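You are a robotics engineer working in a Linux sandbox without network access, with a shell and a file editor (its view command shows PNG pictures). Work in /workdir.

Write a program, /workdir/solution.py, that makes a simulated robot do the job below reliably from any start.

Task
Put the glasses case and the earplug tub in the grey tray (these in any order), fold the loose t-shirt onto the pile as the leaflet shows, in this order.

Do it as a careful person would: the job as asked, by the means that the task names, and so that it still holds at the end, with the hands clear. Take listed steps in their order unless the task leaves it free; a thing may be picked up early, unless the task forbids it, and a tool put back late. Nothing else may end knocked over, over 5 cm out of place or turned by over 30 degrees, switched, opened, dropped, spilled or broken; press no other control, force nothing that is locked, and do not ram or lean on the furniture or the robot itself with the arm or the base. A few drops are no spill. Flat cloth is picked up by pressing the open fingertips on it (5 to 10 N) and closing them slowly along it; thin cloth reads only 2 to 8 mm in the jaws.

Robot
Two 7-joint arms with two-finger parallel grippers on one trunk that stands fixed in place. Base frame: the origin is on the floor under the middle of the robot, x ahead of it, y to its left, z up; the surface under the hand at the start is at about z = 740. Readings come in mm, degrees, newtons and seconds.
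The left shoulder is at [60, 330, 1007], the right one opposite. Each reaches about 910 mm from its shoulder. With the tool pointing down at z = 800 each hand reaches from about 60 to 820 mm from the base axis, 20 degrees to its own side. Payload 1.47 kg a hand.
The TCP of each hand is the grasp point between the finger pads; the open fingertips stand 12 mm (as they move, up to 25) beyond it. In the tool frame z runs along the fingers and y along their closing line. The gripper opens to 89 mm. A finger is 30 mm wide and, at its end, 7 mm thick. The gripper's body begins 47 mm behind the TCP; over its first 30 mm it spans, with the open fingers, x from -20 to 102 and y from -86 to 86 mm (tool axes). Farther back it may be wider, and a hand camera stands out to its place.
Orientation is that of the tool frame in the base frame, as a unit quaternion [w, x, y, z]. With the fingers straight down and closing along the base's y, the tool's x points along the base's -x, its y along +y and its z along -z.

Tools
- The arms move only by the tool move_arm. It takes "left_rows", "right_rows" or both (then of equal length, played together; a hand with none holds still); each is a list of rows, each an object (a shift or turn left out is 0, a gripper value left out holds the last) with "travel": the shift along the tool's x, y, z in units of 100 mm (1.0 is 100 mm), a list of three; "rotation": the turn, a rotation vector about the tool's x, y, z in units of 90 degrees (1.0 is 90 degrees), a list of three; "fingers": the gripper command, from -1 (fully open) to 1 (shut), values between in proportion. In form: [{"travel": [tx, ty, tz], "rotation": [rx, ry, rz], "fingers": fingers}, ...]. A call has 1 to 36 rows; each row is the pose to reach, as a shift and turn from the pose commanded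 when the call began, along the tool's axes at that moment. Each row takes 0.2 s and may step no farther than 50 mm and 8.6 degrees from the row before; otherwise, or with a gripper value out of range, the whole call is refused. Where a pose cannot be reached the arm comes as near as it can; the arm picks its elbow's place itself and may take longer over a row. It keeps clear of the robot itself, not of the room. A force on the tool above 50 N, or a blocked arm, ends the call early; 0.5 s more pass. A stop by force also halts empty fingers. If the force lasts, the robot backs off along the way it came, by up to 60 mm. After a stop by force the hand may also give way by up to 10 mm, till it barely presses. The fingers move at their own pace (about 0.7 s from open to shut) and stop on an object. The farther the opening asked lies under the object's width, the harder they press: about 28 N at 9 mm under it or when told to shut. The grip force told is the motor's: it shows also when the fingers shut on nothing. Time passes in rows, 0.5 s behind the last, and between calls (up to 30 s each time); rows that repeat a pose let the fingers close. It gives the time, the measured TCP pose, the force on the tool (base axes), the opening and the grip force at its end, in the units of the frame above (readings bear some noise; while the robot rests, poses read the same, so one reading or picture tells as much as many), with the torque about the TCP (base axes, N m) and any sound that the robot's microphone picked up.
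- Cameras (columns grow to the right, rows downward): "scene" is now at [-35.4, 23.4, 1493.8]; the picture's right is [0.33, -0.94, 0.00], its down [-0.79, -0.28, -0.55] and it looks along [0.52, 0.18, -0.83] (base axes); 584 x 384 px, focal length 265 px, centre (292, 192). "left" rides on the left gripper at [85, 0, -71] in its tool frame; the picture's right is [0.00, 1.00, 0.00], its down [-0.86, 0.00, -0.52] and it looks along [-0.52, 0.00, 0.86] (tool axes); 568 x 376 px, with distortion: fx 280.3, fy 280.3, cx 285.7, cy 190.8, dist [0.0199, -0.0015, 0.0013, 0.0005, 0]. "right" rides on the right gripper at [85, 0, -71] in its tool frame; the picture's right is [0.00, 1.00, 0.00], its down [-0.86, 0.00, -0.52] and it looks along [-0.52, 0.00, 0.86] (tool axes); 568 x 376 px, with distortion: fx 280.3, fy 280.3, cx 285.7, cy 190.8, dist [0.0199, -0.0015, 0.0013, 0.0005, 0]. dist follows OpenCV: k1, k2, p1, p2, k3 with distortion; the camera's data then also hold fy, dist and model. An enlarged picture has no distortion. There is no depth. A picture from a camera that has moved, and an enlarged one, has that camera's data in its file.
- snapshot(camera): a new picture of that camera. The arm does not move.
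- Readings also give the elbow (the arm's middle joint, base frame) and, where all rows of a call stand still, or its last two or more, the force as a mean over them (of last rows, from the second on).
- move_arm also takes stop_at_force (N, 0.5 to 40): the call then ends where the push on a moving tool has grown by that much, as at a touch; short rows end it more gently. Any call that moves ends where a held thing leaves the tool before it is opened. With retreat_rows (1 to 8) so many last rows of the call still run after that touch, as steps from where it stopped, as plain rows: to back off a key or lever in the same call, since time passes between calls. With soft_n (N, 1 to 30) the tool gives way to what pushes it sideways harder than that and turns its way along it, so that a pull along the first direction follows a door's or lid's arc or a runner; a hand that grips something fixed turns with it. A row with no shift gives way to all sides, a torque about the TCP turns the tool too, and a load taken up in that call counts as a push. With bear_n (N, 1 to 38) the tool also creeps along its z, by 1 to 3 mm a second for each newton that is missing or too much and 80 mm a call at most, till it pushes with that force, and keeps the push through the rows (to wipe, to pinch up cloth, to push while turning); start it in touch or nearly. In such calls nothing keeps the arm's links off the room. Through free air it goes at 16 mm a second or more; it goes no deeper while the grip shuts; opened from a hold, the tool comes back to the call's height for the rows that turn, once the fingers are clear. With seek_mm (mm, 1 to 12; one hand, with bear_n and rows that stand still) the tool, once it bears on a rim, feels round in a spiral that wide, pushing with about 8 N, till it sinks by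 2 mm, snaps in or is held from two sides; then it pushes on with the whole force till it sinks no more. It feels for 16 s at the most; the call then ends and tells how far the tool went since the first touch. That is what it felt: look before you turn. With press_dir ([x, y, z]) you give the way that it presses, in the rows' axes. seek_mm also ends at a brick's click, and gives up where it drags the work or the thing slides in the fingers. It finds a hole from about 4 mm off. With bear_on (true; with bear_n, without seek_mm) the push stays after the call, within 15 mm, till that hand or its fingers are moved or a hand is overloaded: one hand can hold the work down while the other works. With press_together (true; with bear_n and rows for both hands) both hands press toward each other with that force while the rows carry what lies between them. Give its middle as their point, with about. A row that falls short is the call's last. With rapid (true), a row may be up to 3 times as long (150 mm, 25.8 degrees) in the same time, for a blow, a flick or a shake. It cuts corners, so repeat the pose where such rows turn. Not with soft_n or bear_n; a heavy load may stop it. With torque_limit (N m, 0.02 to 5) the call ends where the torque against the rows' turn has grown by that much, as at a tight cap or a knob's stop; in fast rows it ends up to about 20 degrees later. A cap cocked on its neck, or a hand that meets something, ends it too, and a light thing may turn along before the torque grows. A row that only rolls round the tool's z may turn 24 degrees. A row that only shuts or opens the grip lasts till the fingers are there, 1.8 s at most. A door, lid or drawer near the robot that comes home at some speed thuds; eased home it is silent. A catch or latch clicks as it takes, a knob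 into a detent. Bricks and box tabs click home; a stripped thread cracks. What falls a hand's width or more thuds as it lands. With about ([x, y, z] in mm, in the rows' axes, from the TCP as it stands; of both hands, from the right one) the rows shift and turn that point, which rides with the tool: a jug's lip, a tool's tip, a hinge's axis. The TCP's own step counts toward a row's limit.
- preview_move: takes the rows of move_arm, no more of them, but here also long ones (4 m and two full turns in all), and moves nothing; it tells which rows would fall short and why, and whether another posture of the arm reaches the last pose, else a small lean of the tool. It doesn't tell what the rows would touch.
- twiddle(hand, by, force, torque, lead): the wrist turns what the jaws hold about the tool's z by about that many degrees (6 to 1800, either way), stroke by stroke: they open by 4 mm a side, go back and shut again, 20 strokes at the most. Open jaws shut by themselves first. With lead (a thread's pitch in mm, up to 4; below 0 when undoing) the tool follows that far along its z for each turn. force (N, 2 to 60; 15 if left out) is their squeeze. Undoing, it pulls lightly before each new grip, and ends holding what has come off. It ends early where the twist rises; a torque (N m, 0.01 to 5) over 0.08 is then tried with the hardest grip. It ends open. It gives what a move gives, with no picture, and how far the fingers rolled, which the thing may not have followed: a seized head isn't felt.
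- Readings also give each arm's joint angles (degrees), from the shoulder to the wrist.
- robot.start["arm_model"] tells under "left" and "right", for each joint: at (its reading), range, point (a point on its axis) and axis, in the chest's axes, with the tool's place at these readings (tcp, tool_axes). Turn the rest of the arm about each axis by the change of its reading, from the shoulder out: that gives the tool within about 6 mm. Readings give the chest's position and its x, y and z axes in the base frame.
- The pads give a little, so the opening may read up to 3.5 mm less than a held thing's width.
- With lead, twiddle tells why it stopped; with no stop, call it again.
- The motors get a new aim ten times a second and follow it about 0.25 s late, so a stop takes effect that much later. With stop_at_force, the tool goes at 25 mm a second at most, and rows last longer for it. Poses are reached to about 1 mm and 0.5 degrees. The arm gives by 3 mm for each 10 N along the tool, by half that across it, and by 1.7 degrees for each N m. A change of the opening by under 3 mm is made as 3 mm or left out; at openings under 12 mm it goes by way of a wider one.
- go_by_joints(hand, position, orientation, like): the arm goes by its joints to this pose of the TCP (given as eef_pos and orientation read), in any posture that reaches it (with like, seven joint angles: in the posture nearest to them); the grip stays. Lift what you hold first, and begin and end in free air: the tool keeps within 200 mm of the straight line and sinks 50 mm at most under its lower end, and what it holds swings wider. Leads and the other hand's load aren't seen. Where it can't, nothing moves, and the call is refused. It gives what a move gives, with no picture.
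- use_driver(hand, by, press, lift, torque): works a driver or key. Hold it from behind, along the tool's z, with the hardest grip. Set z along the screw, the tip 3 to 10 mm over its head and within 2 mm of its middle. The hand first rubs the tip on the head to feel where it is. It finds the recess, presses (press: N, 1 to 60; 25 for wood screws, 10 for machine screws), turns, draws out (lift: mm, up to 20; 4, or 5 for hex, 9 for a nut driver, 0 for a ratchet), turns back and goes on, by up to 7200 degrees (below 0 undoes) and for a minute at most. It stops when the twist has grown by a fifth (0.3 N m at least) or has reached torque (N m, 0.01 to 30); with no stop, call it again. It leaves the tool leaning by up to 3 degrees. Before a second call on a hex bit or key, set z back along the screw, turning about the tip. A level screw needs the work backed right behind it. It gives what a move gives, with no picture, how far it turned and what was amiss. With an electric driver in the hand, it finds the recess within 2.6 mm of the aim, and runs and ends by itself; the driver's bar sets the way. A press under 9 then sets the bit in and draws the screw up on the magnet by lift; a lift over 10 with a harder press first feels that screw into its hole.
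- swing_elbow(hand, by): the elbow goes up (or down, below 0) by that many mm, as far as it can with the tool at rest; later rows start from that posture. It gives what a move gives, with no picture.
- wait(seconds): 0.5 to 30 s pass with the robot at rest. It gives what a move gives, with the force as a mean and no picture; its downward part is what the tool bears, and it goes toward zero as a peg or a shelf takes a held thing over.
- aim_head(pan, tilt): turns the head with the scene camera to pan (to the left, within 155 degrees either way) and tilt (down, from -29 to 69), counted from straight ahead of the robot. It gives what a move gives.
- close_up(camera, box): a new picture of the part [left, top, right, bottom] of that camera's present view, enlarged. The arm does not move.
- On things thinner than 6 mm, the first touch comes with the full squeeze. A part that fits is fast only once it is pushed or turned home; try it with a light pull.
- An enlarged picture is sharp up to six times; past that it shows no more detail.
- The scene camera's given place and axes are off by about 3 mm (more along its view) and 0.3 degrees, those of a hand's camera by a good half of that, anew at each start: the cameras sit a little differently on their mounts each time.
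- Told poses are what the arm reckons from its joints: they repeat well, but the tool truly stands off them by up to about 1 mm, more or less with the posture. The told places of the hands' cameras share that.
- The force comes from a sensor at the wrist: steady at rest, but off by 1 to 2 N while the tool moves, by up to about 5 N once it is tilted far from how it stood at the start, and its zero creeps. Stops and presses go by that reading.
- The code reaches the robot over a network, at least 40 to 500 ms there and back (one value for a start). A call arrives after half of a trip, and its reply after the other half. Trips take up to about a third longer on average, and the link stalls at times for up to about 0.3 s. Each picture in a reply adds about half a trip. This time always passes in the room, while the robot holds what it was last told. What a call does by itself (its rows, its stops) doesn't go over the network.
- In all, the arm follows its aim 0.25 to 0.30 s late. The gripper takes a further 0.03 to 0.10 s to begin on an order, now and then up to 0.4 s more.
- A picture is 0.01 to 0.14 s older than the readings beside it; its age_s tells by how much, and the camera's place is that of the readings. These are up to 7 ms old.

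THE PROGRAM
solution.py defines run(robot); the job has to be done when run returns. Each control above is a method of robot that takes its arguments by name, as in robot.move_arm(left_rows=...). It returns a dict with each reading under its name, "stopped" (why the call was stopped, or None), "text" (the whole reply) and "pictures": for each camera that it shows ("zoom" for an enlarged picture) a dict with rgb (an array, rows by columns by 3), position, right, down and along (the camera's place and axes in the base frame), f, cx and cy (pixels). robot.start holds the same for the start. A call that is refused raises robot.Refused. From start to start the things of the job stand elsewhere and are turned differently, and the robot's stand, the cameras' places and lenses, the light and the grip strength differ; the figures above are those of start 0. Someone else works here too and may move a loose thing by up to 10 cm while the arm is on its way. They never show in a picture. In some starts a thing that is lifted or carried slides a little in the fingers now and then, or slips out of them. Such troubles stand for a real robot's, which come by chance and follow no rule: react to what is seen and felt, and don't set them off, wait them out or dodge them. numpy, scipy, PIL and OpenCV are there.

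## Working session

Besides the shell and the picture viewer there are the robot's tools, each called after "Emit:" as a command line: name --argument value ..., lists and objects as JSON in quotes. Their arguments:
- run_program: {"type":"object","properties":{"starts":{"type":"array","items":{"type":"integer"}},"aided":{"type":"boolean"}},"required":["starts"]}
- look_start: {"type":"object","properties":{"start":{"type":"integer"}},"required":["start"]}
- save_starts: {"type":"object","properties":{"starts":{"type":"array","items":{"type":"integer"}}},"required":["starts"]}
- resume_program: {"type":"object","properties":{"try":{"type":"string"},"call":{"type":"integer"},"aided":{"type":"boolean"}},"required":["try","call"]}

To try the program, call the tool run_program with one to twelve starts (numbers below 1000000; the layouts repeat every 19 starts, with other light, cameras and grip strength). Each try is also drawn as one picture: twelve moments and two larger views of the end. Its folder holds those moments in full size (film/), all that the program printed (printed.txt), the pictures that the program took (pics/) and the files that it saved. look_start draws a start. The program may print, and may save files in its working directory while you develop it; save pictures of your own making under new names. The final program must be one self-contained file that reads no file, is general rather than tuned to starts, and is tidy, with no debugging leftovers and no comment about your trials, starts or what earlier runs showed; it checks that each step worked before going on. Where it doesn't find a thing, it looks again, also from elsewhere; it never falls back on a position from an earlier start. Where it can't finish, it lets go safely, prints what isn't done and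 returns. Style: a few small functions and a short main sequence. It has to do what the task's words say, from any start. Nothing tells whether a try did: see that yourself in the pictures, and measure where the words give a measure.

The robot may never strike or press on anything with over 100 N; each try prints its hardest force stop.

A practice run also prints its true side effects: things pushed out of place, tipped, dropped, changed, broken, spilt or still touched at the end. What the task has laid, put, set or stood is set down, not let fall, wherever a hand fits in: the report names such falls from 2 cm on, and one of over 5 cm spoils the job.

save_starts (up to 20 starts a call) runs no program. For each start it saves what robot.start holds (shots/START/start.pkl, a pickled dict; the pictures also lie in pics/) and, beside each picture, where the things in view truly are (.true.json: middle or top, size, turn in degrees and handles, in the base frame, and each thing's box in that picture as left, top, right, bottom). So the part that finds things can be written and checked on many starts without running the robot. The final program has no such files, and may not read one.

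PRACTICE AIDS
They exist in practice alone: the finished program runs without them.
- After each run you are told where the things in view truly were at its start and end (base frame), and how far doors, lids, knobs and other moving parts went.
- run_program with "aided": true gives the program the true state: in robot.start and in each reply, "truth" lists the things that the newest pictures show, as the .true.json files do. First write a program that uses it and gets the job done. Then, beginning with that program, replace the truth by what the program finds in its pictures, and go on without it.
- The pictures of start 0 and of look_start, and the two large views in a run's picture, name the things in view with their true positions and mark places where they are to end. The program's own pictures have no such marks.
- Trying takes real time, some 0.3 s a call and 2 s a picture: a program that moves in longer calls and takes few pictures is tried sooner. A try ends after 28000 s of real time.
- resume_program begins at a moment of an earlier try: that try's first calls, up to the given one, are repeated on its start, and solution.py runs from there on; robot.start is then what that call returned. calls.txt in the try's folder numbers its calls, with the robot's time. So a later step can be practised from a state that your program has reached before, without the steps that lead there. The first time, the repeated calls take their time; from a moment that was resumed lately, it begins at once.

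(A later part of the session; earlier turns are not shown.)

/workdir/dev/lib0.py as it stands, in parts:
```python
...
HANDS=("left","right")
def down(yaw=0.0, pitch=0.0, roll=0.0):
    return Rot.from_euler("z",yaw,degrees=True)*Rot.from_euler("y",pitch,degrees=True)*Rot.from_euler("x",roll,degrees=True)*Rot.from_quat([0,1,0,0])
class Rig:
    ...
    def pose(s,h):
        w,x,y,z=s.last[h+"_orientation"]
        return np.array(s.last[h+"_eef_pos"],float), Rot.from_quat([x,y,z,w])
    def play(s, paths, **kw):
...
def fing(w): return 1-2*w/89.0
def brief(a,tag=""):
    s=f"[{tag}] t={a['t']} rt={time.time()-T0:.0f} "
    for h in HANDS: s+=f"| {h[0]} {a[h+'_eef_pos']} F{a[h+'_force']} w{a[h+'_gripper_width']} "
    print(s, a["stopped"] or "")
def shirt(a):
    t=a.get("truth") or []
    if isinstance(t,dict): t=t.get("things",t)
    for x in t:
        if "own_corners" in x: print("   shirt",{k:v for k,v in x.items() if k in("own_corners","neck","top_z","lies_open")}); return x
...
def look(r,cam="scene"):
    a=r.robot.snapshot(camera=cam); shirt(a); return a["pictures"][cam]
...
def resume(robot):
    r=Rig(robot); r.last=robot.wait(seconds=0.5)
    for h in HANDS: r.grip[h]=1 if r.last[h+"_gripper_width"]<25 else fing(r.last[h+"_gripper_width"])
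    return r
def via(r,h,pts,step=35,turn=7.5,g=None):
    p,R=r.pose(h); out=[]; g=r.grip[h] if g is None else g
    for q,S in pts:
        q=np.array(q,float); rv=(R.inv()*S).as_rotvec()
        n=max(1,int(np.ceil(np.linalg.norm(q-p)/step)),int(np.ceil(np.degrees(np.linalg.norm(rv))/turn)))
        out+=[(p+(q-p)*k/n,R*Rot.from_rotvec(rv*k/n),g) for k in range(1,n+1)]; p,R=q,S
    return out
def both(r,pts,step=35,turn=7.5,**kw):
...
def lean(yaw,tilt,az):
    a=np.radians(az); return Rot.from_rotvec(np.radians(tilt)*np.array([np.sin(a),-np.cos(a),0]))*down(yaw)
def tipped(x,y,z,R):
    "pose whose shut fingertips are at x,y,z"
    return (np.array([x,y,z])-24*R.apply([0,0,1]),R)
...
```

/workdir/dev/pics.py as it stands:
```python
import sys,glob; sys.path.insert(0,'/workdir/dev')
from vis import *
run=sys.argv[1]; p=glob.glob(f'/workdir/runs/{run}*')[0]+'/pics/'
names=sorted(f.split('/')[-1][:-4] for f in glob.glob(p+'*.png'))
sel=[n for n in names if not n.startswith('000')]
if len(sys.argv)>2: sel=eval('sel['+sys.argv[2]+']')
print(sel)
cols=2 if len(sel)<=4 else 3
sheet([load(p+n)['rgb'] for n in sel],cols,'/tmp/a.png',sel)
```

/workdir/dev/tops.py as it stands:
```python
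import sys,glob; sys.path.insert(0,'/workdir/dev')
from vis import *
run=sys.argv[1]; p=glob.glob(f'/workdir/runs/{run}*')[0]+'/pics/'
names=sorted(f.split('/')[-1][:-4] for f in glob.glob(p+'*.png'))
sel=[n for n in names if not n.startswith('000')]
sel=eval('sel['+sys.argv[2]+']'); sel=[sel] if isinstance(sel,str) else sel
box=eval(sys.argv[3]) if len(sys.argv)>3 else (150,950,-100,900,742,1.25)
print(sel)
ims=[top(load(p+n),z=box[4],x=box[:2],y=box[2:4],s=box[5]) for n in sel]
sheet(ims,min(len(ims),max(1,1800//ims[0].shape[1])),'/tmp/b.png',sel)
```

View /tmp/a.png

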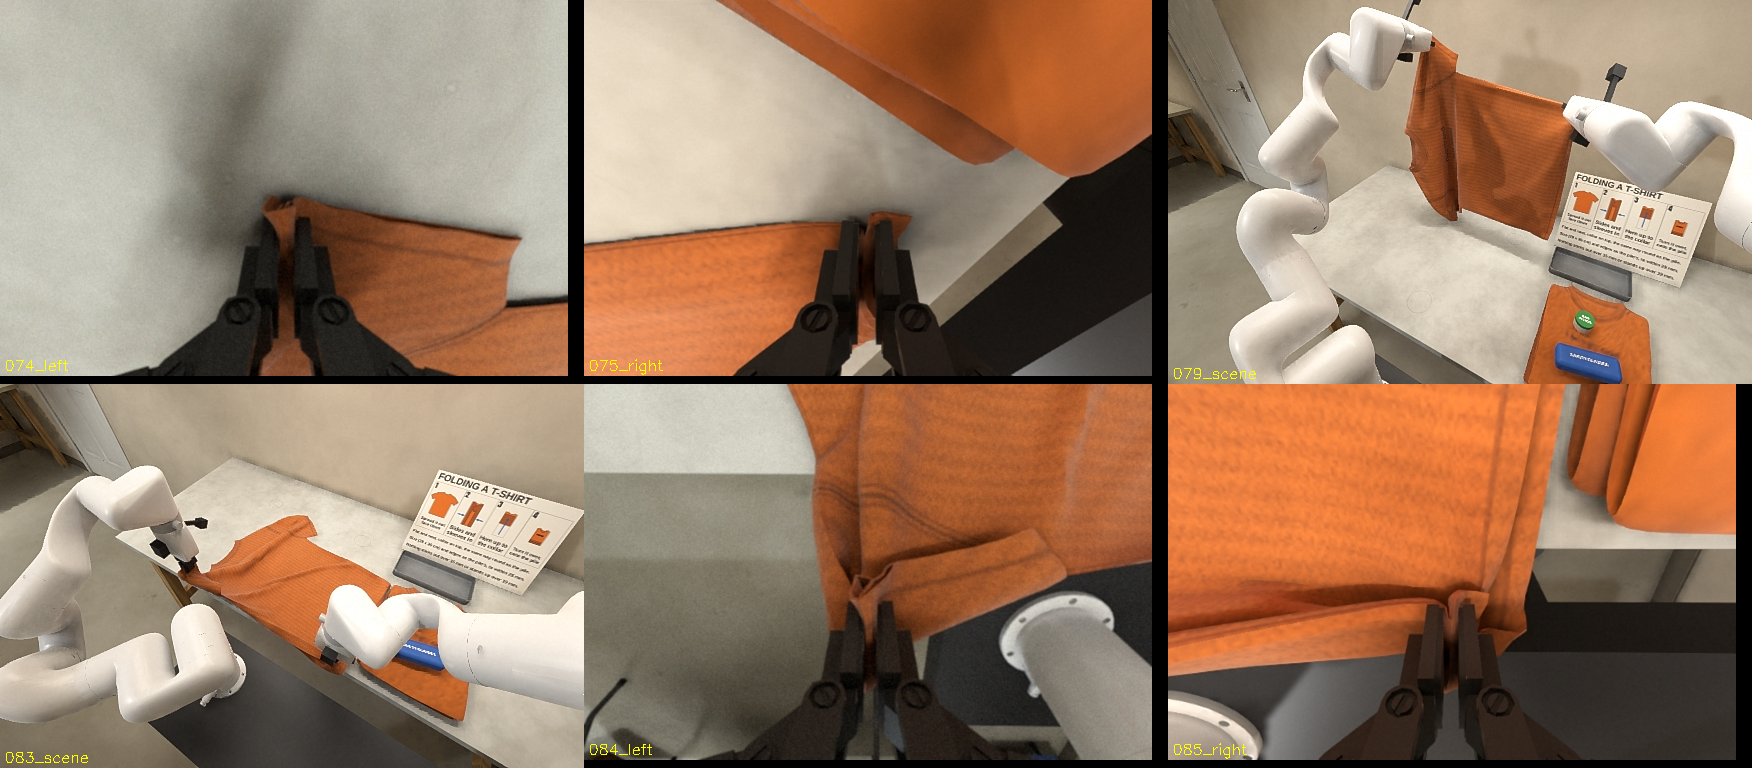

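View /tmp/b.png

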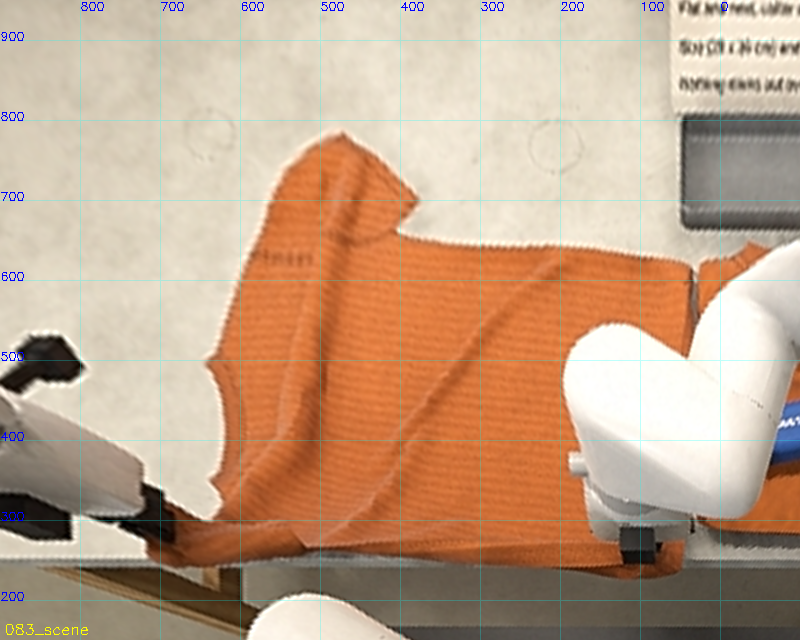

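```bash
cd /workdir; cat dev/lib0.py > solution.py; cat >> solution.py <<'EOF'
def run(robot):
    r=resume(robot)
    T=lambda t,az=0,yaw=180: lean(yaw,t,az)
    def span(): 
        s=shirt(robot.snapshot(camera="scene")); c=np.array(s["own_corners"]); n=np.array(s["neck"])
        print("   hemA-neck",np.linalg.norm(c[0]-n).round(),"hemB-neck",np.linalg.norm(c[1]-n).round(),"hemA-slA",np.linalg.norm(c[0]-c[3]).round(),"hem",np.linalg.norm(c[0]-c[1]).round(),"span",np.linalg.norm(c[2]-c[3]).round())
    both(r,[[tipped(680,420,960,T(20,0,140)),tipped(400,75,960,T(10,0,140))],
            [tipped(660,545,1250,T(60,10)),tipped(640,90,1360,T(70,20))]],step=45); brief(r.last)
    robot.aim_head(pan=28,tilt=35)
    span()
    both(r,[[tipped(720,545,1420,T(80,10)),tipped(690,90,1530,T(90,20))]],step=45); brief(r.last)
    span()
    both(r,[[tipped(740,560,1430,T(80,10)),tipped(700,90,1430,T(90,20))]],step=45); brief(r.last)
    span()
    both(r,[[tipped(810,560,1410,T(85,10)),tipped(730,90,1410,T(85,25))],
            [tipped(650,560,1250,T(60,10)),tipped(700,90,1250,T(60,20))],
            [tipped(380,555,1010,T(20)),tipped(470,90,1010,T(20))],
            [tipped(215,555,870,T(0)),tipped(310,90,830,T(0))]],step=40); brief(r.last)
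    robot.aim_head(pan=32,tilt=52)
    span(); look(r,"right")
EOF
```

```text
(no output)
```

Emit:
resume_program --try "009_start0" --call 54 --aided true

```text
start 0: the program crashed; ended at 110 s after 5 calls; force stops 0; side effects: work tee is still touched; picture: runs/010_start0/film.png
truly, at the start (base frame, mm): glasses case middle [378.0, -100.0, 799.0], turned -78.0 degrees; grey tray inside top [718.0, -80.0, 744.0], turned -90.0 degrees; earplug tub middle [488.0, -80.0, 796.0], turned -90.0 degrees; orange work t-shirt middle [486.0, 316.0, 761.0], its own corners (two of the hem, then the upper outer ends) [[383.0, 340.0, 761.0], [433.0, 302.0, 759.0], [383.0, 331.0, 741.0], [348.0, 510.0, 741.0]], the middle of its top edge [558.0, 447.0, 741.0], 25% lying open; folded work t-shirt middle [452.0, -114.0, 769.0], turned -89.0 degrees; folded work t-shirt middle [469.0, -109.0, 749.0], turned -91.0 degrees
truly, at the end (base frame, mm): glasses case middle [378.0, -100.0, 799.0], turned -78.0 degrees; grey tray inside top [718.0, -80.0, 744.0], turned -90.0 degrees; earplug tub middle [488.0, -80.0, 796.0], turned -90.0 degrees; orange work t-shirt middle [702.0, 303.0, 1169.0], its own corners (two of the hem, then the upper outer ends) [[663.0, 36.0, 1069.0], [695.0, 87.0, 1496.0], [726.0, 557.0, 1420.0], [716.0, 313.0, 769.0]], the middle of its top edge [697.0, 564.0, 1049.0], 9% lying open
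[] t=106.6 rt=112 | l [639.6, 541.0, 1258.6] F[-0.3, 0.2, -2.0] w5.1 | r [620.5, 84.3, 1361.8] F[-2.8, -1.6, -4.0] w6.1  
   shirt {'top_z': 1372.0, 'own_corners': [[638.0, 41.0, 922.0], [654.0, 88.0, 1348.0], [665.0, 555.0, 1244.0], [465.0, 308.0, 742.0]], 'lies_open': 0.18, 'neck': [631.0, 551.0, 882.0]}
   hemA-neck 512.0 hemB-neck 657.0 hemA-slA 366.0 hem 429.0 span 594.0
   NOTE ['right hand out of reach, approached as far as the arm can: row 4 (row 4: the arm is stretched; short by 32.0 mm and 4.0 degrees)']
t: 110.1
left_eef_pos: [697.1, 541.3, 1423.5]
left_orientation: [-0.108, 0.767, 0.0, 0.633]
left_force: [-0.4, 0.4, -2.5]
left_wrist_torque: [0.02, -0.32, -0.23]
left_gripper_width: 5.1
left_gripper_force: 3.1
left_joint angles: [104.6, -57.7, -60.8, 74.5, -95.8, 49.5, 19.2]
left_elbow: [163.2, 545.0, 1185.1]
right_eef_pos: [658.7, 81.7, 1499.7]
right_orientation: [-0.234, 0.729, 0.002, 0.643]
right_force: [-3.2, -1.7, -4.9]
right_wrist_torque: [0.21, -0.57, 0.19]
right_gripper_width: 6.1
right_gripper_force: 4.4
right_joint angles: [35.4, 36.7, 9.9, 23.7, -39.7, 38.4, 48.0]
right_elbow: [231.1, -197.0, 1211.0]
right hand out of reach, approached as far as the arm can: row 4 (row 4: the arm is stretched; short by 32.0 mm and 4.0 degrees)
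left joints allow a turn about the tool's z of: [190.0, -160.0]
right joints allow a turn about the tool's z of: [130.0, -220.0]
chest position: [0.1, 0.1, 1007.1]
chest axes: [[1.0, -0.0001, 0.0], [0.0001, 1.0, 0.0], [0.0, 0.0, 1.0]]
head pan, tilt: [27.9, 35.0]
Traceback (most recent call last):
  File "solution.py", line 105, in run
    both(r,[[tipped(720,545,1420,T(80,10)),tipped(690,90,1530,T(90,20))]],step=45); brief(r.last)
    ~~~~^^^^^^^^^^^^^^^^^^^^^^^^^^^^^^^^^^^^^^^^^^^^^^^^^^^^^^^^^^^^^^^^^^^^^^^^^^
  File "solution.py", line 81, in both
    return r.play(out,**kw)
           ~~~~~~^^^^^^^^^^
  File "solution.py", line 27, in play
    if "out of reach" in s.last["text"]: print(s.last["text"]); raise RuntimeError('reach')
                                                                ^^^^^^^^^^^^^^^^^^^^^^^^^^^
RuntimeError: reach
```

View /workdir/runs/010_start0/film.png

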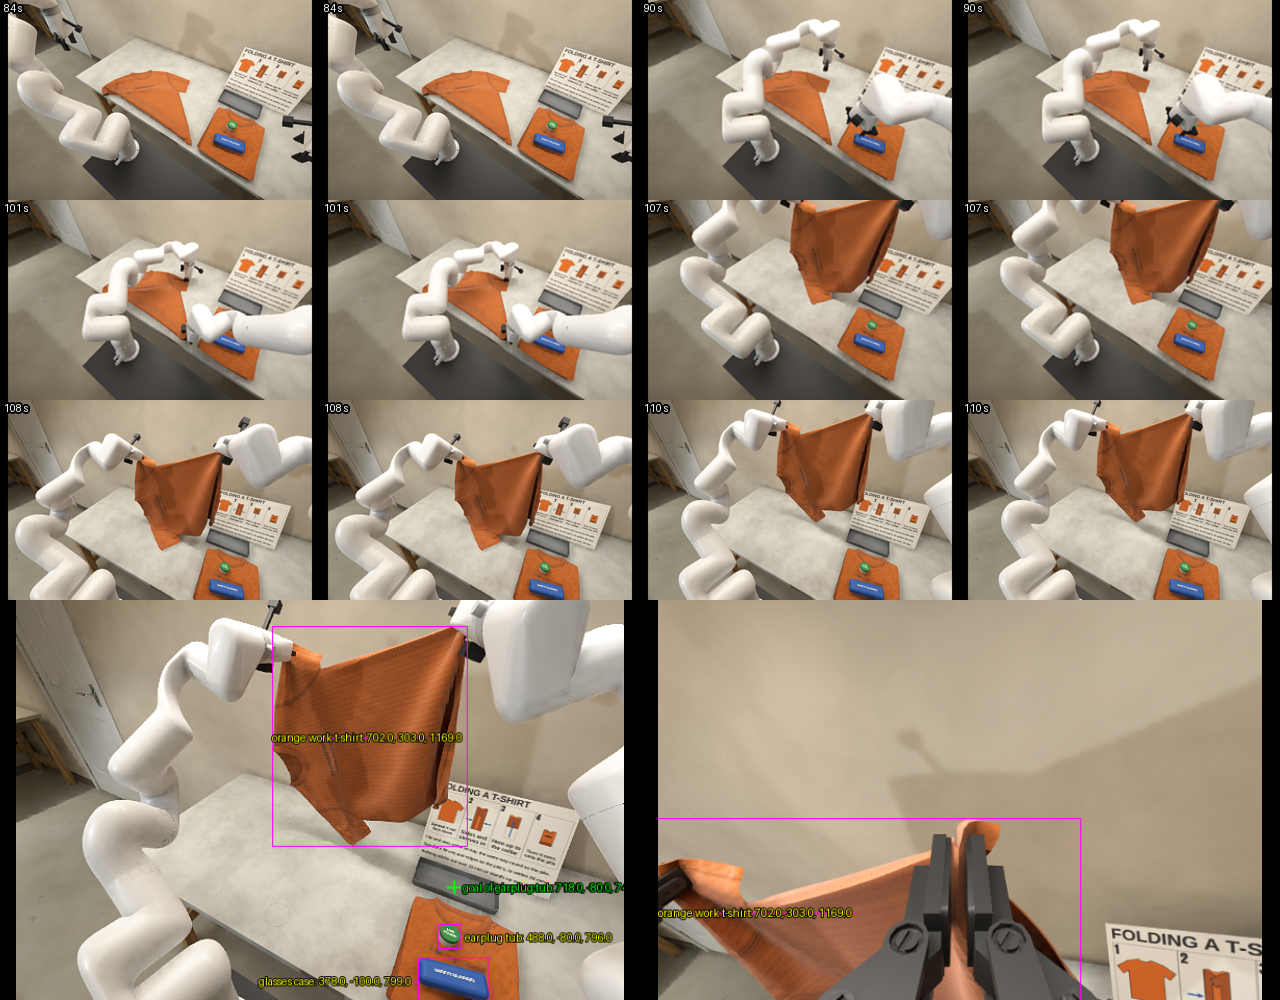

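```bash
cd /workdir; sed -i "s/w{a\[h+'_gripper_width'\]} \"/w{a[h+'_gripper_width']} g{a[h+'_gripper_force']} \"/" dev/lib0.py
cat >> dev/lib0.py <<'EOF'
def span(r): 
    s=shirt(r.robot.snapshot(camera="scene")); c=np.array(s["own_corners"]); n=np.array(s["neck"])
    print("   hemA-neck",np.linalg.norm(c[0]-n).round(),"hemB-neck",np.linalg.norm(c[1]-n).round(),"hemA-slA",np.linalg.norm(c[0]-c[3]).round(),"hem",np.linalg.norm(c[0]-c[1]).round(),"span",np.linalg.norm(c[2]-c[3]).round())
T=lambda t,az=0,yaw=180: lean(yaw,t,az)
EOF
cat dev/lib0.py > solution.py; cat >> solution.py <<'EOF'
def run(robot):
    r=resume(robot); brief(r.last)
    both(r,[[tipped(680,420,1000,T(20,0,140)),tipped(400,75,960,T(10,0,140))],
            [tipped(720,565,1430,T(80,10)),tipped(690,90,1410,T(80,20))]],step=45); brief(r.last)
    robot.aim_head(pan=28,tilt=35)
    span(r)
    both(r,[[tipped(810,565,1410,T(85,10)),tipped(730,90,1390,T(85,25))],
            [tipped(650,565,1250,T(60,10)),tipped(700,90,1230,T(60,20))],
            [tipped(380,555,1010,T(20)),tipped(470,90,990,T(20))],
            [tipped(215,555,870,T(0)),tipped(310,90,830,T(0))]],step=40); brief(r.last)
    robot.aim_head(pan=32,tilt=52)
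    span(r); look(r,"right")
EOF
```

```text
(no output)
```

Emit:
resume_program --try "009_start0" --call 54 --aided true

```text
start 0: the program ran to its end; ended at 118 s after 8 calls; force stops 0; side effects: work tee is still touched; picture: runs/011_start0/film.png
truly, at the start (base frame, mm): glasses case middle [378.0, -100.0, 799.0], turned -78.0 degrees; grey tray inside top [718.0, -80.0, 744.0], turned -90.0 degrees; earplug tub middle [488.0, -80.0, 796.0], turned -90.0 degrees; orange work t-shirt middle [486.0, 316.0, 761.0], its own corners (two of the hem, then the upper outer ends) [[383.0, 340.0, 761.0], [433.0, 302.0, 759.0], [383.0, 331.0, 741.0], [348.0, 510.0, 741.0]], the middle of its top edge [558.0, 447.0, 741.0], 25% lying open; folded work t-shirt middle [452.0, -114.0, 769.0], turned -89.0 degrees; folded work t-shirt middle [469.0, -109.0, 749.0], turned -91.0 degrees
truly, at the end (base frame, mm): glasses case middle [378.0, -100.0, 799.0], turned -78.0 degrees; earplug tub middle [488.0, -80.0, 796.0], turned -90.0 degrees; orange work t-shirt middle [445.0, 373.0, 767.0], its own corners (two of the hem, then the upper outer ends) [[645.0, 29.0, 758.0], [314.0, 83.0, 817.0], [216.0, 565.0, 866.0], [718.0, 461.0, 741.0]], the middle of its top edge [459.0, 651.0, 742.0], 75% lying open; folded work t-shirt middle [452.0, -114.0, 769.0], turned -89.0 degrees; folded work t-shirt middle [469.0, -109.0, 749.0], turned -91.0 degrees
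[] t=102.3 rt=12 | l [710.4, 322.1, 766.9] F[-1.0, -1.0, 6.6] w6.1 g5.5 | r [302.0, 87.0, 769.0] F[0.2, 0.2, 8.1] w6.4 g6.6  
[] t=107.7 rt=45 | l [697.3, 558.5, 1431.4] F[-0.7, 0.5, -2.9] w5.1 g2.9 | r [668.8, 85.1, 1408.1] F[-2.8, -1.4, -4.4] w6.1 g4.1  
   shirt {'top_z': 1458.0, 'own_corners': [[685.0, 1.0, 978.0], [704.0, 89.0, 1400.0], [726.0, 573.0, 1427.0], [735.0, 451.0, 745.0]], 'lies_open': 0.1, 'neck': [676.0, 619.0, 1061.0]}
   hemA-neck 624.0 hemB-neck 630.0 hemA-slA 509.0 hem 431.0 span 693.0
[] t=115.8 rt=91 | l [213.5, 555.1, 896.0] F[0.3, -0.8, -0.1] w5.1 g2.7 | r [311.0, 90.6, 853.3] F[-0.1, 0.7, -0.3] w5.8 g4.3  
   shirt {'top_z': 893.0, 'own_corners': [[645.0, 29.0, 758.0], [314.0, 83.0, 817.0], [216.0, 565.0, 866.0], [718.0, 461.0, 741.0]], 'lies_open': 0.75, 'neck': [459.0, 651.0, 742.0]}
   hemA-neck 649.0 hemB-neck 591.0 hemA-slA 438.0 hem 341.0 span 528.0
   shirt {'top_z': 893.0, 'own_corners': [[645.0, 29.0, 758.0], [314.0, 83.0, 817.0], [216.0, 565.0, 866.0], [718.0, 461.0, 741.0]], 'lies_open': 0.75, 'neck': [459.0, 651.0, 742.0]}
```

```bash
cd /workdir; python3 dev/pics.py 011 1:; python3 dev/tops.py 011 -2
```

```text
['082_scene', '086_scene', '087_right']
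['086_scene']
```

View /tmp/a.png

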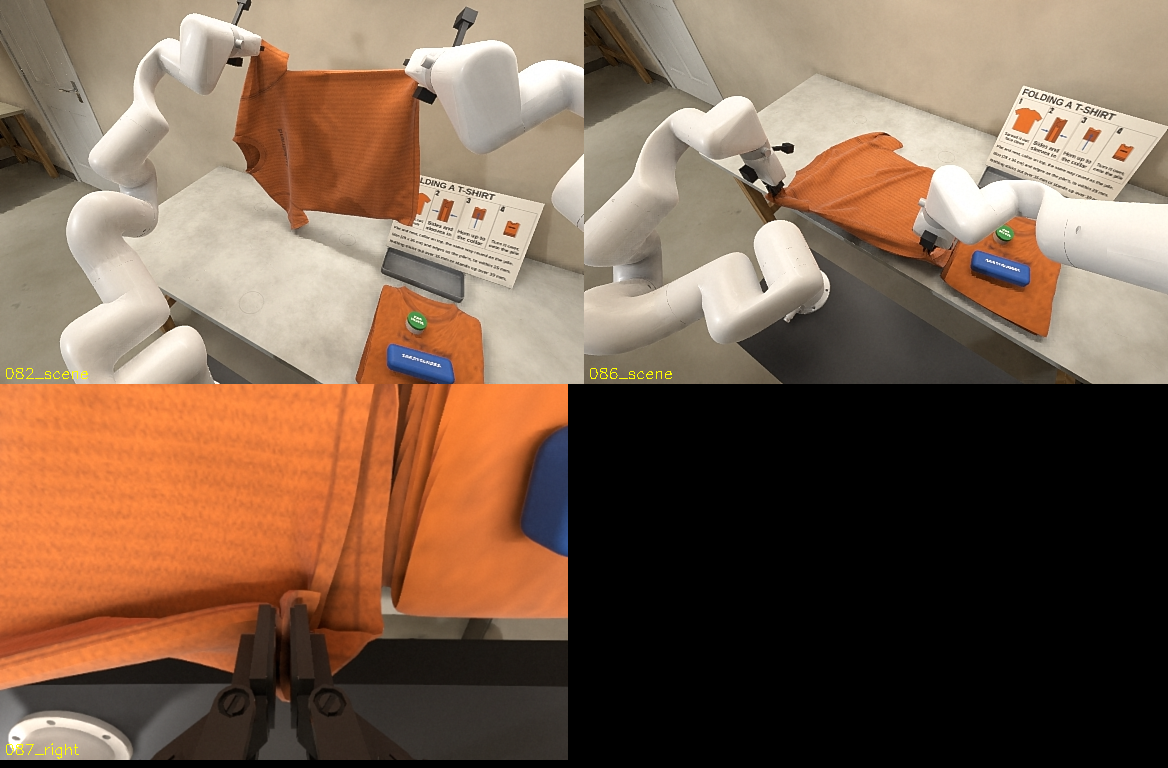

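View /tmp/b.png

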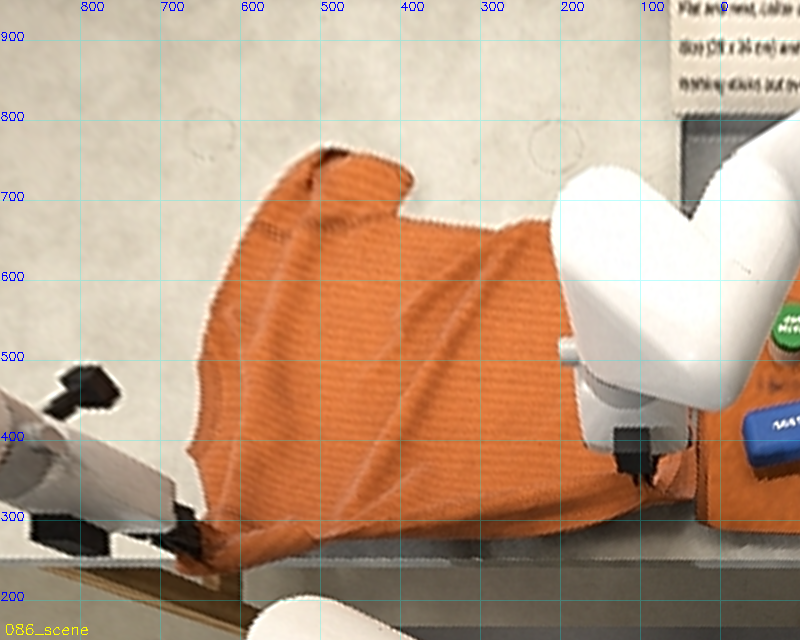

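```bash
cd /workdir; cat >> dev/lib0.py <<'EOF'
def pinch3(r, w=45, force=7, z=748, steps=5, **at):
    paths={}
    for h,(p,R) in at.items():
        edge=9*np.linalg.norm(R.apply([0,0,1])[:2])
        paths[h]=via(r,h,[tipped(p[0],p[1],z+70,R),tipped(p[0],p[1],z+edge,R)],step=45,g=fing(w))
    r.play(paths); brief(r.last,"above")
    r.play({h:[(*r.pose(h),fing(w))]*5 for h in at},bear_n=force); brief(r.last,"bear")
    r.play({h:[(*r.pose(h),g) for g in np.linspace(fing(w),1,steps+1)[1:]] for h in at}); brief(r.last,"shut")
def drape(total,h,mu=0.35):
    s=np.linspace(0,total-1,400); a=mu*(total-s)
    return np.interp(h,np.sqrt(a*a+s*s)-a,total-s+a*np.arcsinh(s/a))
EOF
cat dev/lib0.py > solution.py; cat >> solution.py <<'EOF'
def run(robot):
    r=resume(robot); brief(r.last)
    r.play({"left":[(*r.pose("left"),-0.3)]}); brief(r.last)
    r.play({"left":via(r,"left",[([300,760,900],down(90)),([500,700,950],down(160)),([660,560,900],down(231))],step=48,turn=8.4)})
    pinch3(r,z=750,left=([675,552],down(231)))
    look(r,"left"); look(r,"right")
    xf=275
    both(r,[[tipped(620,630,950,T(10,0,245)),tipped(420,95,950,T(10,0,-90))],
            [tipped(690,705,1270,T(60,20,270)),tipped(690,105,1355,T(70,20,-90))]],step=45); brief(r.last)
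    robot.aim_head(pan=28,tilt=40)
    span(r)
    pts=[[tipped(790,705,1255,T(70,25,270)),tipped(760,105,1340,T(80,25,-90))]]
    for h in (430,330,230,130,50):
        x=xf+503-drape(503,h); t=25+45*h/500
        pts.append([tipped(x,705,740+h,T(t,10,270)),tipped(min(x,760)-60*(1-h/503),105,740+h+80*h/503+20,T(t,10,-90))])
    pts.append([tipped(xf,705,765,T(25,0,270)),tipped(xf-70,100,795,T(10,0,-90))])
    both(r,pts,step=40); brief(r.last)
    robot.aim_head(pan=32,tilt=52)
    span(r)
    r.play({"right":via(r,"right",[tipped(xf-20,105,825,T(0,0,-90)),tipped(xf+40,105,815,T(-10,0,-90)),tipped(xf+75,100,770,T(-20,0,-90))],step=30)}); brief(r.last)
    span(r); look(r,"left"); look(r,"right")
    r.play({h:[(*r.pose(h),0.2)] for h in HANDS}); brief(r.last)
    both(r,[[([xf-30,730,880],T(25,0,270)),([xf+100,90,900],down(-90))],[([250,850,1100],down(240)),([350,-250,1050],down(-90))]],step=48); brief(r.last)
    span(r)
EOF
```

```text
(no output)
```

Emit:
resume_program --try "007_start0" --call 43 --aided true

```text
start 0: the program ran to its end; ended at 115 s after 21 calls; force stops 0; side effects: none; picture: runs/012_start0/film.png
truly, at the start (base frame, mm): glasses case middle [378.0, -100.0, 799.0], turned -78.0 degrees; grey tray inside top [718.0, -80.0, 744.0], turned -90.0 degrees; earplug tub middle [488.0, -80.0, 796.0], turned -90.0 degrees; orange work t-shirt middle [486.0, 316.0, 761.0], its own corners (two of the hem, then the upper outer ends) [[383.0, 340.0, 761.0], [433.0, 302.0, 759.0], [383.0, 331.0, 741.0], [348.0, 510.0, 741.0]], the middle of its top edge [558.0, 447.0, 741.0], 25% lying open; folded work t-shirt middle [452.0, -114.0, 769.0], turned -89.0 degrees; folded work t-shirt middle [469.0, -109.0, 749.0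], turned -91.0 degrees
truly, at the end (base frame, mm): glasses case middle [378.0, -100.0, 799.0], turned -78.0 degrees; grey tray inside top [718.0, -80.0, 744.0], turned -90.0 degrees; earplug tub middle [488.0, -80.0, 796.0], turned -90.0 degrees; orange work t-shirt middle [409.0, 427.0, 747.0], its own corners (two of the hem, then the upper outer ends) [[550.0, 89.0, 742.0], [346.0, 86.0, 755.0], [416.0, 577.0, 752.0], [719.0, 580.0, 742.0]], the middle of its top edge [378.0, 734.0, 742.0], 69% lying open; folded work t-shirt middle [452.0, -114.0, 769.0], turned -89.0 degrees; folded work t-shirt middle [469.0, -109.0, 749.0], turned -91.0 degrees
5] F[-1.7, 0.5, 8.8] w3.5 g17.2 | r [301.4, 72.1, 799.6] F[0.0, 0.3, -0.5] w2.9 g27.8  
   shirt {'top_z': 790.0, 'own_corners': [[538.0, 365.0, 741.0], [292.0, 55.0, 762.0], [709.0, 334.0, 741.0], [267.0, 747.0, 741.0]], 'lies_open': 0.62, 'neck': [607.0, 660.0, 742.0]}
   shirt {'top_z': 790.0, 'own_corners': [[538.0, 365.0, 741.0], [292.0, 55.0, 762.0], [709.0, 334.0, 741.0], [267.0, 747.0, 741.0]], 'lies_open': 0.62, 'neck': [607.0, 660.0, 742.0]}
[] t=96.3 rt=191 | l [671.3, 698.6, 1276.5] F[-0.5, 0.4, -2.4] w3.5 g17.1 | r [670.8, 101.5, 1362.1] F[-3.0, -1.3, -4.2] w2.9 g27.7  
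   shirt {'top_z': 1363.0, 'own_corners': [[707.0, 84.0, 940.0], [702.0, 99.0, 1332.0], [721.0, 569.0, 1092.0], [663.0, 580.0, 775.0]], 'lies_open': 0.13, 'neck': [695.0, 719.0, 1128.0]}
   hemA-neck 662.0 hemB-neck 653.0 hemA-slA 525.0 hem 392.0 span 322.0
[] t=104.7 rt=241 | l [263.0, 705.0, 788.3] F[-0.3, 0.5, -0.5] w3.2 g27.3 | r [203.1, 101.3, 816.1] F[-0.3, 0.0, -0.8] w2.6 g28.3  
   shirt {'top_z': 807.0, 'own_corners': [[550.0, 89.0, 742.0], [199.0, 84.0, 778.0], [416.0, 577.0, 752.0], [719.0, 579.0, 742.0]], 'lies_open': 0.75, 'neck': [377.0, 733.0, 742.0]}
   hemA-neck 667.0 hemB-neck 674.0 hemA-slA 518.0 hem 353.0 span 303.0
[] t=109.0 rt=267 | l [263.0, 704.9, 788.5] F[-0.4, 0.6, -0.5] w3.2 g27.6 | r [358.4, 99.5, 793.1] F[0.5, 1.3, -0.1] w2.6 g28.1  
   shirt {'top_z': 786.0, 'own_corners': [[550.0, 89.0, 742.0], [338.0, 80.0, 765.0], [416.0, 577.0, 752.0], [719.0, 580.0, 742.0]], 'lies_open': 0.68, 'neck': [377.0, 733.0, 742.0]}
   hemA-neck 667.0 hemB-neck 655.0 hemA-slA 519.0 hem 213.0 span 303.0
   shirt {'top_z': 786.0, 'own_corners': [[550.0, 89.0, 742.0], [338.0, 80.0, 765.0], [416.0, 577.0, 752.0], [719.0, 580.0, 742.0]], 'lies_open': 0.69, 'neck': [377.0, 733.0, 742.0]}
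   shirt {'top_z': 786.0, 'own_corners': [[550.0, 89.0, 742.0], [337.0, 80.0, 765.0], [416.0, 577.0, 752.0], [719.0, 580.0, 742.0]], 'lies_open': 0.69, 'neck': [377.0, 733.0, 742.0]}
[] t=111.1 rt=281 | l [263.1, 705.0, 788.4] F[-0.4, 0.5, -0.6] w35.2 g0.1 | r [358.3, 99.2, 793.0] F[0.8, 0.4, 0.0] w35.5 g0.2  
[] t=115.0 rt=286 | l [248.1, 849.5, 1099.2] F[0.0, -0.2, 0.1] w35.2 g0.0 | r [347.8, -249.4, 1049.5] F[0.0, 0.3, -0.6] w35.5 g0.1  
   shirt {'top_z': 780.0, 'own_corners': [[550.0, 89.0, 742.0], [346.0, 86.0, 755.0], [416.0, 577.0, 752.0], [719.0, 580.0, 742.0]], 'lies_open': 0.69, 'neck': [378.0, 734.0, 742.0]}
   hemA-neck 668.0 hemB-neck 649.0 hemA-slA 519.0 hem 204.0 span 303.0
```

```bash
cd /workdir; python3 dev/pics.py 012 1:; python3 dev/tops.py 012 -1; cat runs/012*/calls.txt | tail -22
```

```text
['070_right', '074_scene', '078_scene', '080_scene', '081_left', '082_right', '086_scene']
['086_scene']
43 77.8 s move_arm
44 78.9 s wait
45 80.3 s move_arm
46 85.3 s move_arm
47 87.0 s move_arm
48 88.7 s move_arm
49 91.5 s move_arm
50 91.7 s snapshot
51 92.0 s snapshot
52 96.3 s move_arm
53 97.4 s aim_head
54 97.6 s snapshot
55 104.7 s move_arm
56 106.0 s aim_head
57 106.3 s snapshot
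58 109.0 s move_arm
59 109.2 s snapshot
60 109.4 s snapshot
61 109.7 s snapshot
62 111.1 s move_arm
63 115.0 s move_arm
64 115.1 s snapshot
```

View /tmp/a.png

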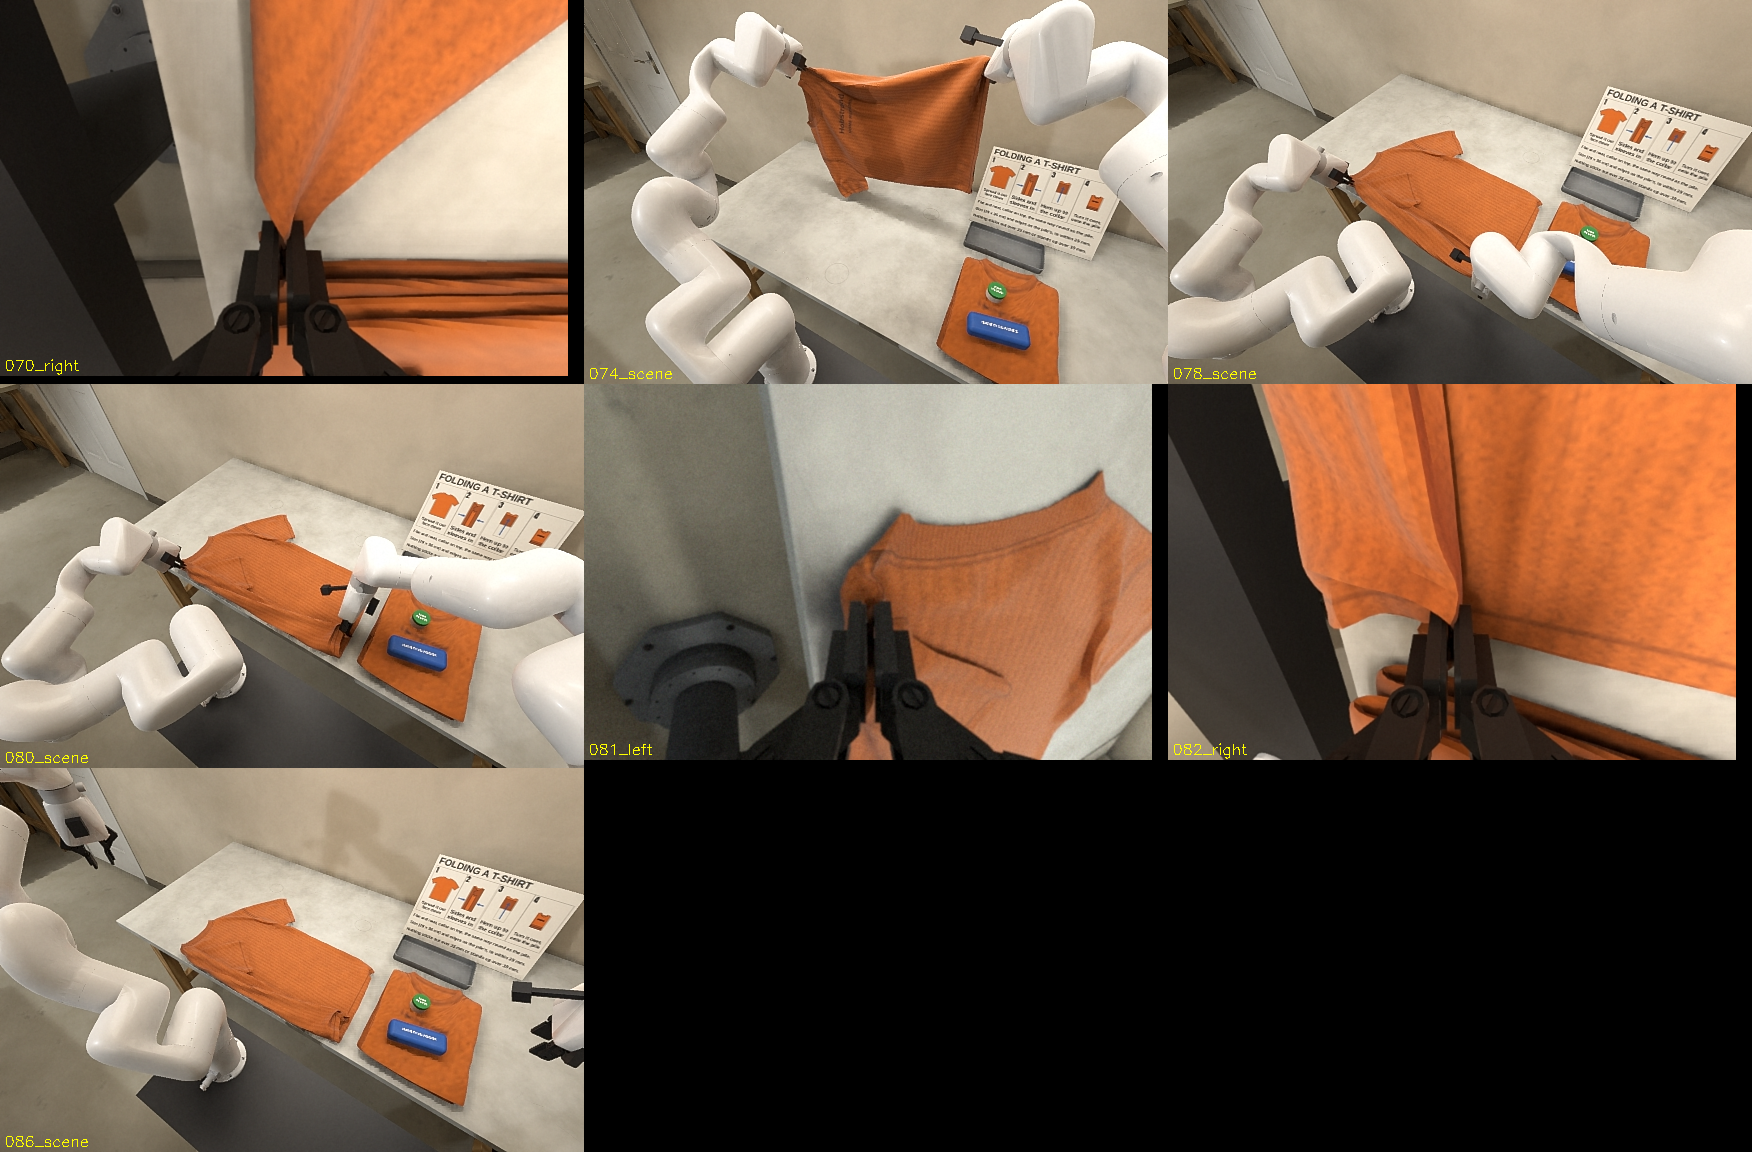

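View /tmp/b.png

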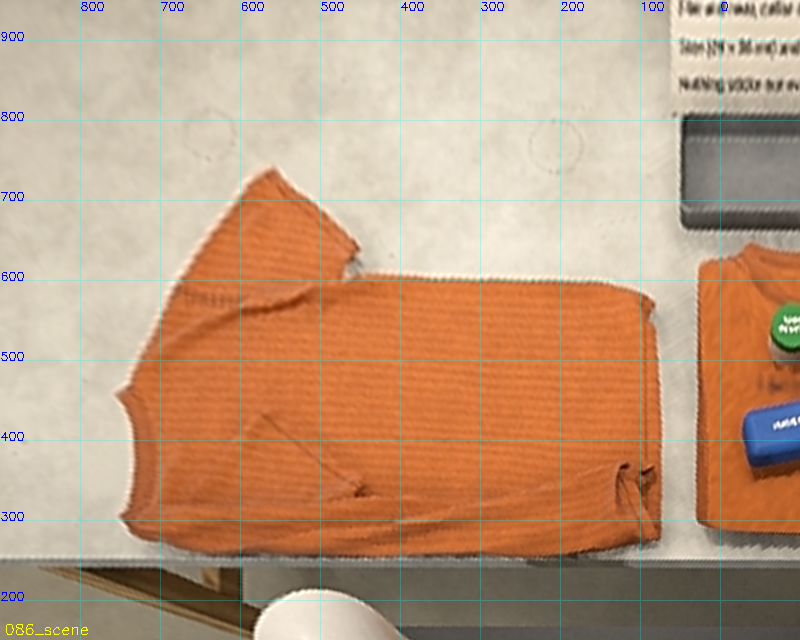

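```bash
cd /workdir; cat >> dev/lib0.py <<'EOF'
def proj(c,P):
    d=np.asarray(P,float)-c['position']; z=d@c['along']
    return np.stack([c['cx']+c['f']*(d@c['right'])/z,c['cy']+c['f']*(d@c['down'])/z],-1)
def zoom(r,cam,x,y,z=745):
    uv=proj(cam,[[a,b,z] for a in x for b in y]); lo=uv.min(0).clip(0,[583,383]); hi=uv.max(0).clip(0,[583,383])
    a=r.robot.close_up(camera="scene",box=[int(lo[0]),int(lo[1]),int(hi[0]),int(hi[1])]); return a["pictures"]["zoom"]
EOF
cat dev/lib0.py > solution.py; cat >> solution.py <<'EOF'
def run(robot):
    r=resume(robot); cam=look(r)
    zoom(r,cam,(250,620),(50,250))
    both(r,[[([690,570,900],down(180)),([600,60,880],down(-90))]],step=48,turn=8.4)
    look(r,"right")
    pinch3(r,z=748,w=40,steps=4,left=([715,562],down(180)),right=([578,112],down(-90)))
    look(r,"left"); look(r,"right")
    xf=535; pts=[]
    for a in np.radians([30,60,90,120,150,180]):
        t=35*a/np.pi
        pts.append([tipped(xf+180*np.cos(a),562,742+120*np.sin(a)+22*a/np.pi,T(t,0,180)),tipped(xf+43*np.cos(a)-15*a/np.pi,108,742+50*np.sin(a)+22*a/np.pi,T(t,0,-90))])
    both(r,pts,step=40); brief(r.last)
    look(r,"left"); look(r,"right")
    r.play({h:[(*r.pose(h),0.2)] for h in HANDS}); brief(r.last)
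    both(r,[[([300,562,880],T(35,0,180)),([450,100,880],T(20,0,-90))],[([250,850,1100],down(200)),([350,-250,1050],down(-90))]],step=48); brief(r.last)
    span(r); zoom(r,cam,(250,620),(50,780))
EOF
```

```text
(no output)
```

Emit:
resume_program --try "012_start0" --call 64 --aided true

```text
start 0: the program ran to its end; ended at 139 s after 17 calls; force stops 0; side effects: none; picture: runs/013_start0/film.png
truly, at the start (base frame, mm): glasses case middle [378.0, -100.0, 799.0], turned -78.0 degrees; grey tray inside top [718.0, -80.0, 744.0], turned -90.0 degrees; earplug tub middle [488.0, -80.0, 796.0], turned -90.0 degrees; orange work t-shirt middle [486.0, 316.0, 761.0], its own corners (two of the hem, then the upper outer ends) [[383.0, 340.0, 761.0], [433.0, 302.0, 759.0], [383.0, 331.0, 741.0], [348.0, 510.0, 741.0]], the middle of its top edge [558.0, 447.0, 741.0], 25% lying open; folded work t-shirt middle [452.0, -114.0, 769.0], turned -89.0 degrees; folded work t-shirt middle [469.0, -109.0, 749.0], turned -91.0 degrees
truly, at the end (base frame, mm): glasses case middle [378.0, -100.0, 799.0], turned -78.0 degrees; grey tray inside top [718.0, -80.0, 744.0], turned -90.0 degrees; earplug tub middle [488.0, -80.0, 796.0], turned -90.0 degrees; orange work t-shirt middle [373.0, 426.0, 749.0], its own corners (two of the hem, then the upper outer ends) [[484.0, 77.0, 756.0], [359.0, 89.0, 755.0], [418.0, 578.0, 745.0], [345.0, 583.0, 778.0]], the middle of its top edge [380.0, 733.0, 742.0], 49% lying open; folded work t-shirt middle [452.0, -114.0, 769.0], turned -89.0 degrees; folded work t-shirt middle [469.0, -109.0, 749.0], turned -91.0 degrees
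   shirt {'top_z': 780.0, 'own_corners': [[550.0, 89.0, 742.0], [346.0, 86.0, 755.0], [416.0, 577.0, 752.0], [719.0, 580.0, 742.0]], 'lies_open': 0.69, 'neck': [378.0, 734.0, 742.0]}
   shirt {'top_z': 780.0, 'own_corners': [[550.0, 89.0, 742.0], [346.0, 86.0, 755.0], [416.0, 577.0, 752.0], [719.0, 580.0, 742.0]], 'lies_open': 0.69, 'neck': [378.0, 734.0, 742.0]}
[above] t=122.8 rt=253 | l [716.3, 562.4, 772.5] F[-0.2, -0.1, 0.2] w40.3 g0.1 | r [577.6, 112.7, 772.0] F[0.0, 0.3, -0.4] w39.7 g0.0  
[bear] t=124.6 rt=261 | l [716.5, 562.9, 766.4] F[-1.3, -0.7, 7.3] w40.3 g0.5 | r [578.7, 113.2, 766.5] F[-1.7, -1.2, 7.1] w40.0 g1.2  
[shut] t=127.7 rt=277 | l [716.7, 562.3, 766.9] F[0.4, -0.4, 7.0] w3.5 g28.1 | r [578.8, 114.1, 767.3] F[-1.2, 0.8, 7.6] w1.9 g25.5  
   shirt {'top_z': 781.0, 'own_corners': [[572.0, 89.0, 741.0], [360.0, 89.0, 755.0], [417.0, 576.0, 752.0], [720.0, 564.0, 741.0]], 'lies_open': 0.68, 'neck': [381.0, 733.0, 742.0]}
   shirt {'top_z': 781.0, 'own_corners': [[572.0, 89.0, 741.0], [360.0, 89.0, 755.0], [417.0, 576.0, 752.0], [720.0, 564.0, 741.0]], 'lies_open': 0.68, 'neck': [381.0, 733.0, 742.0]}
[] t=132.2 rt=304 | l [340.2, 561.4, 781.3] F[-0.1, 0.5, 0.2] w3.5 g27.5 | r [461.8, 106.2, 777.1] F[-1.7, -0.9, -1.5] w1.9 g24.7  
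   shirt {'top_z': 781.0, 'own_corners': [[491.0, 75.0, 761.0], [359.0, 89.0, 755.0], [418.0, 578.0, 745.0], [358.0, 564.0, 762.0]], 'lies_open': 0.49, 'neck': [380.0, 733.0, 742.0]}
   shirt {'top_z': 781.0, 'own_corners': [[491.0, 76.0, 761.0], [359.0, 89.0, 755.0], [418.0, 578.0, 745.0], [358.0, 564.0, 761.0]], 'lies_open': 0.49, 'neck': [380.0, 733.0, 742.0]}
[] t=135.0 rt=322 | l [340.1, 561.5, 780.2] F[-0.6, 0.5, -0.5] w35.2 g0.1 | r [461.1, 106.0, 777.4] F[-1.6, -1.2, -0.9] w34.9 g0.0  
[] t=138.1 rt=331 | l [249.6, 851.2, 1099.5] F[0.2, 0.0, -0.3] w35.5 g0.1 | r [350.9, -251.2, 1049.4] F[0.0, 0.3, -0.1] w35.2 g0.1  
   shirt {'top_z': 782.0, 'own_corners': [[484.0, 77.0, 756.0], [359.0, 89.0, 755.0], [418.0, 578.0, 745.0], [345.0, 583.0, 778.0]], 'lies_open': 0.49, 'neck': [380.0, 733.0, 742.0]}
   hemA-neck 664.0 hemB-neck 644.0 hemA-slA 525.0 hem 126.0 span 80.0
```

```bash
cd /workdir; python3 dev/pics.py 013 2:; python3 dev/tops.py 013 -1 "(200,700,0,800,750,0.8)"; cat runs/013*/calls.txt | tail -16
```

```text
['091_zoom', '093_right', '098_left', '099_right', '102_left', '103_right', '106_scene', '107_zoom']
['107_zoom']
66 116.6 s snapshot
67 116.9 s close_up
68 120.2 s move_arm
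69 120.4 s snapshot
70 122.8 s move_arm
71 124.6 s move_arm
72 127.7 s move_arm
73 127.9 s snapshot
74 128.2 s snapshot
75 132.2 s move_arm
76 132.4 s snapshot
77 132.7 s snapshot
78 135.0 s move_arm
79 138.1 s move_arm
80 138.3 s snapshot
81 138.6 s close_up
```

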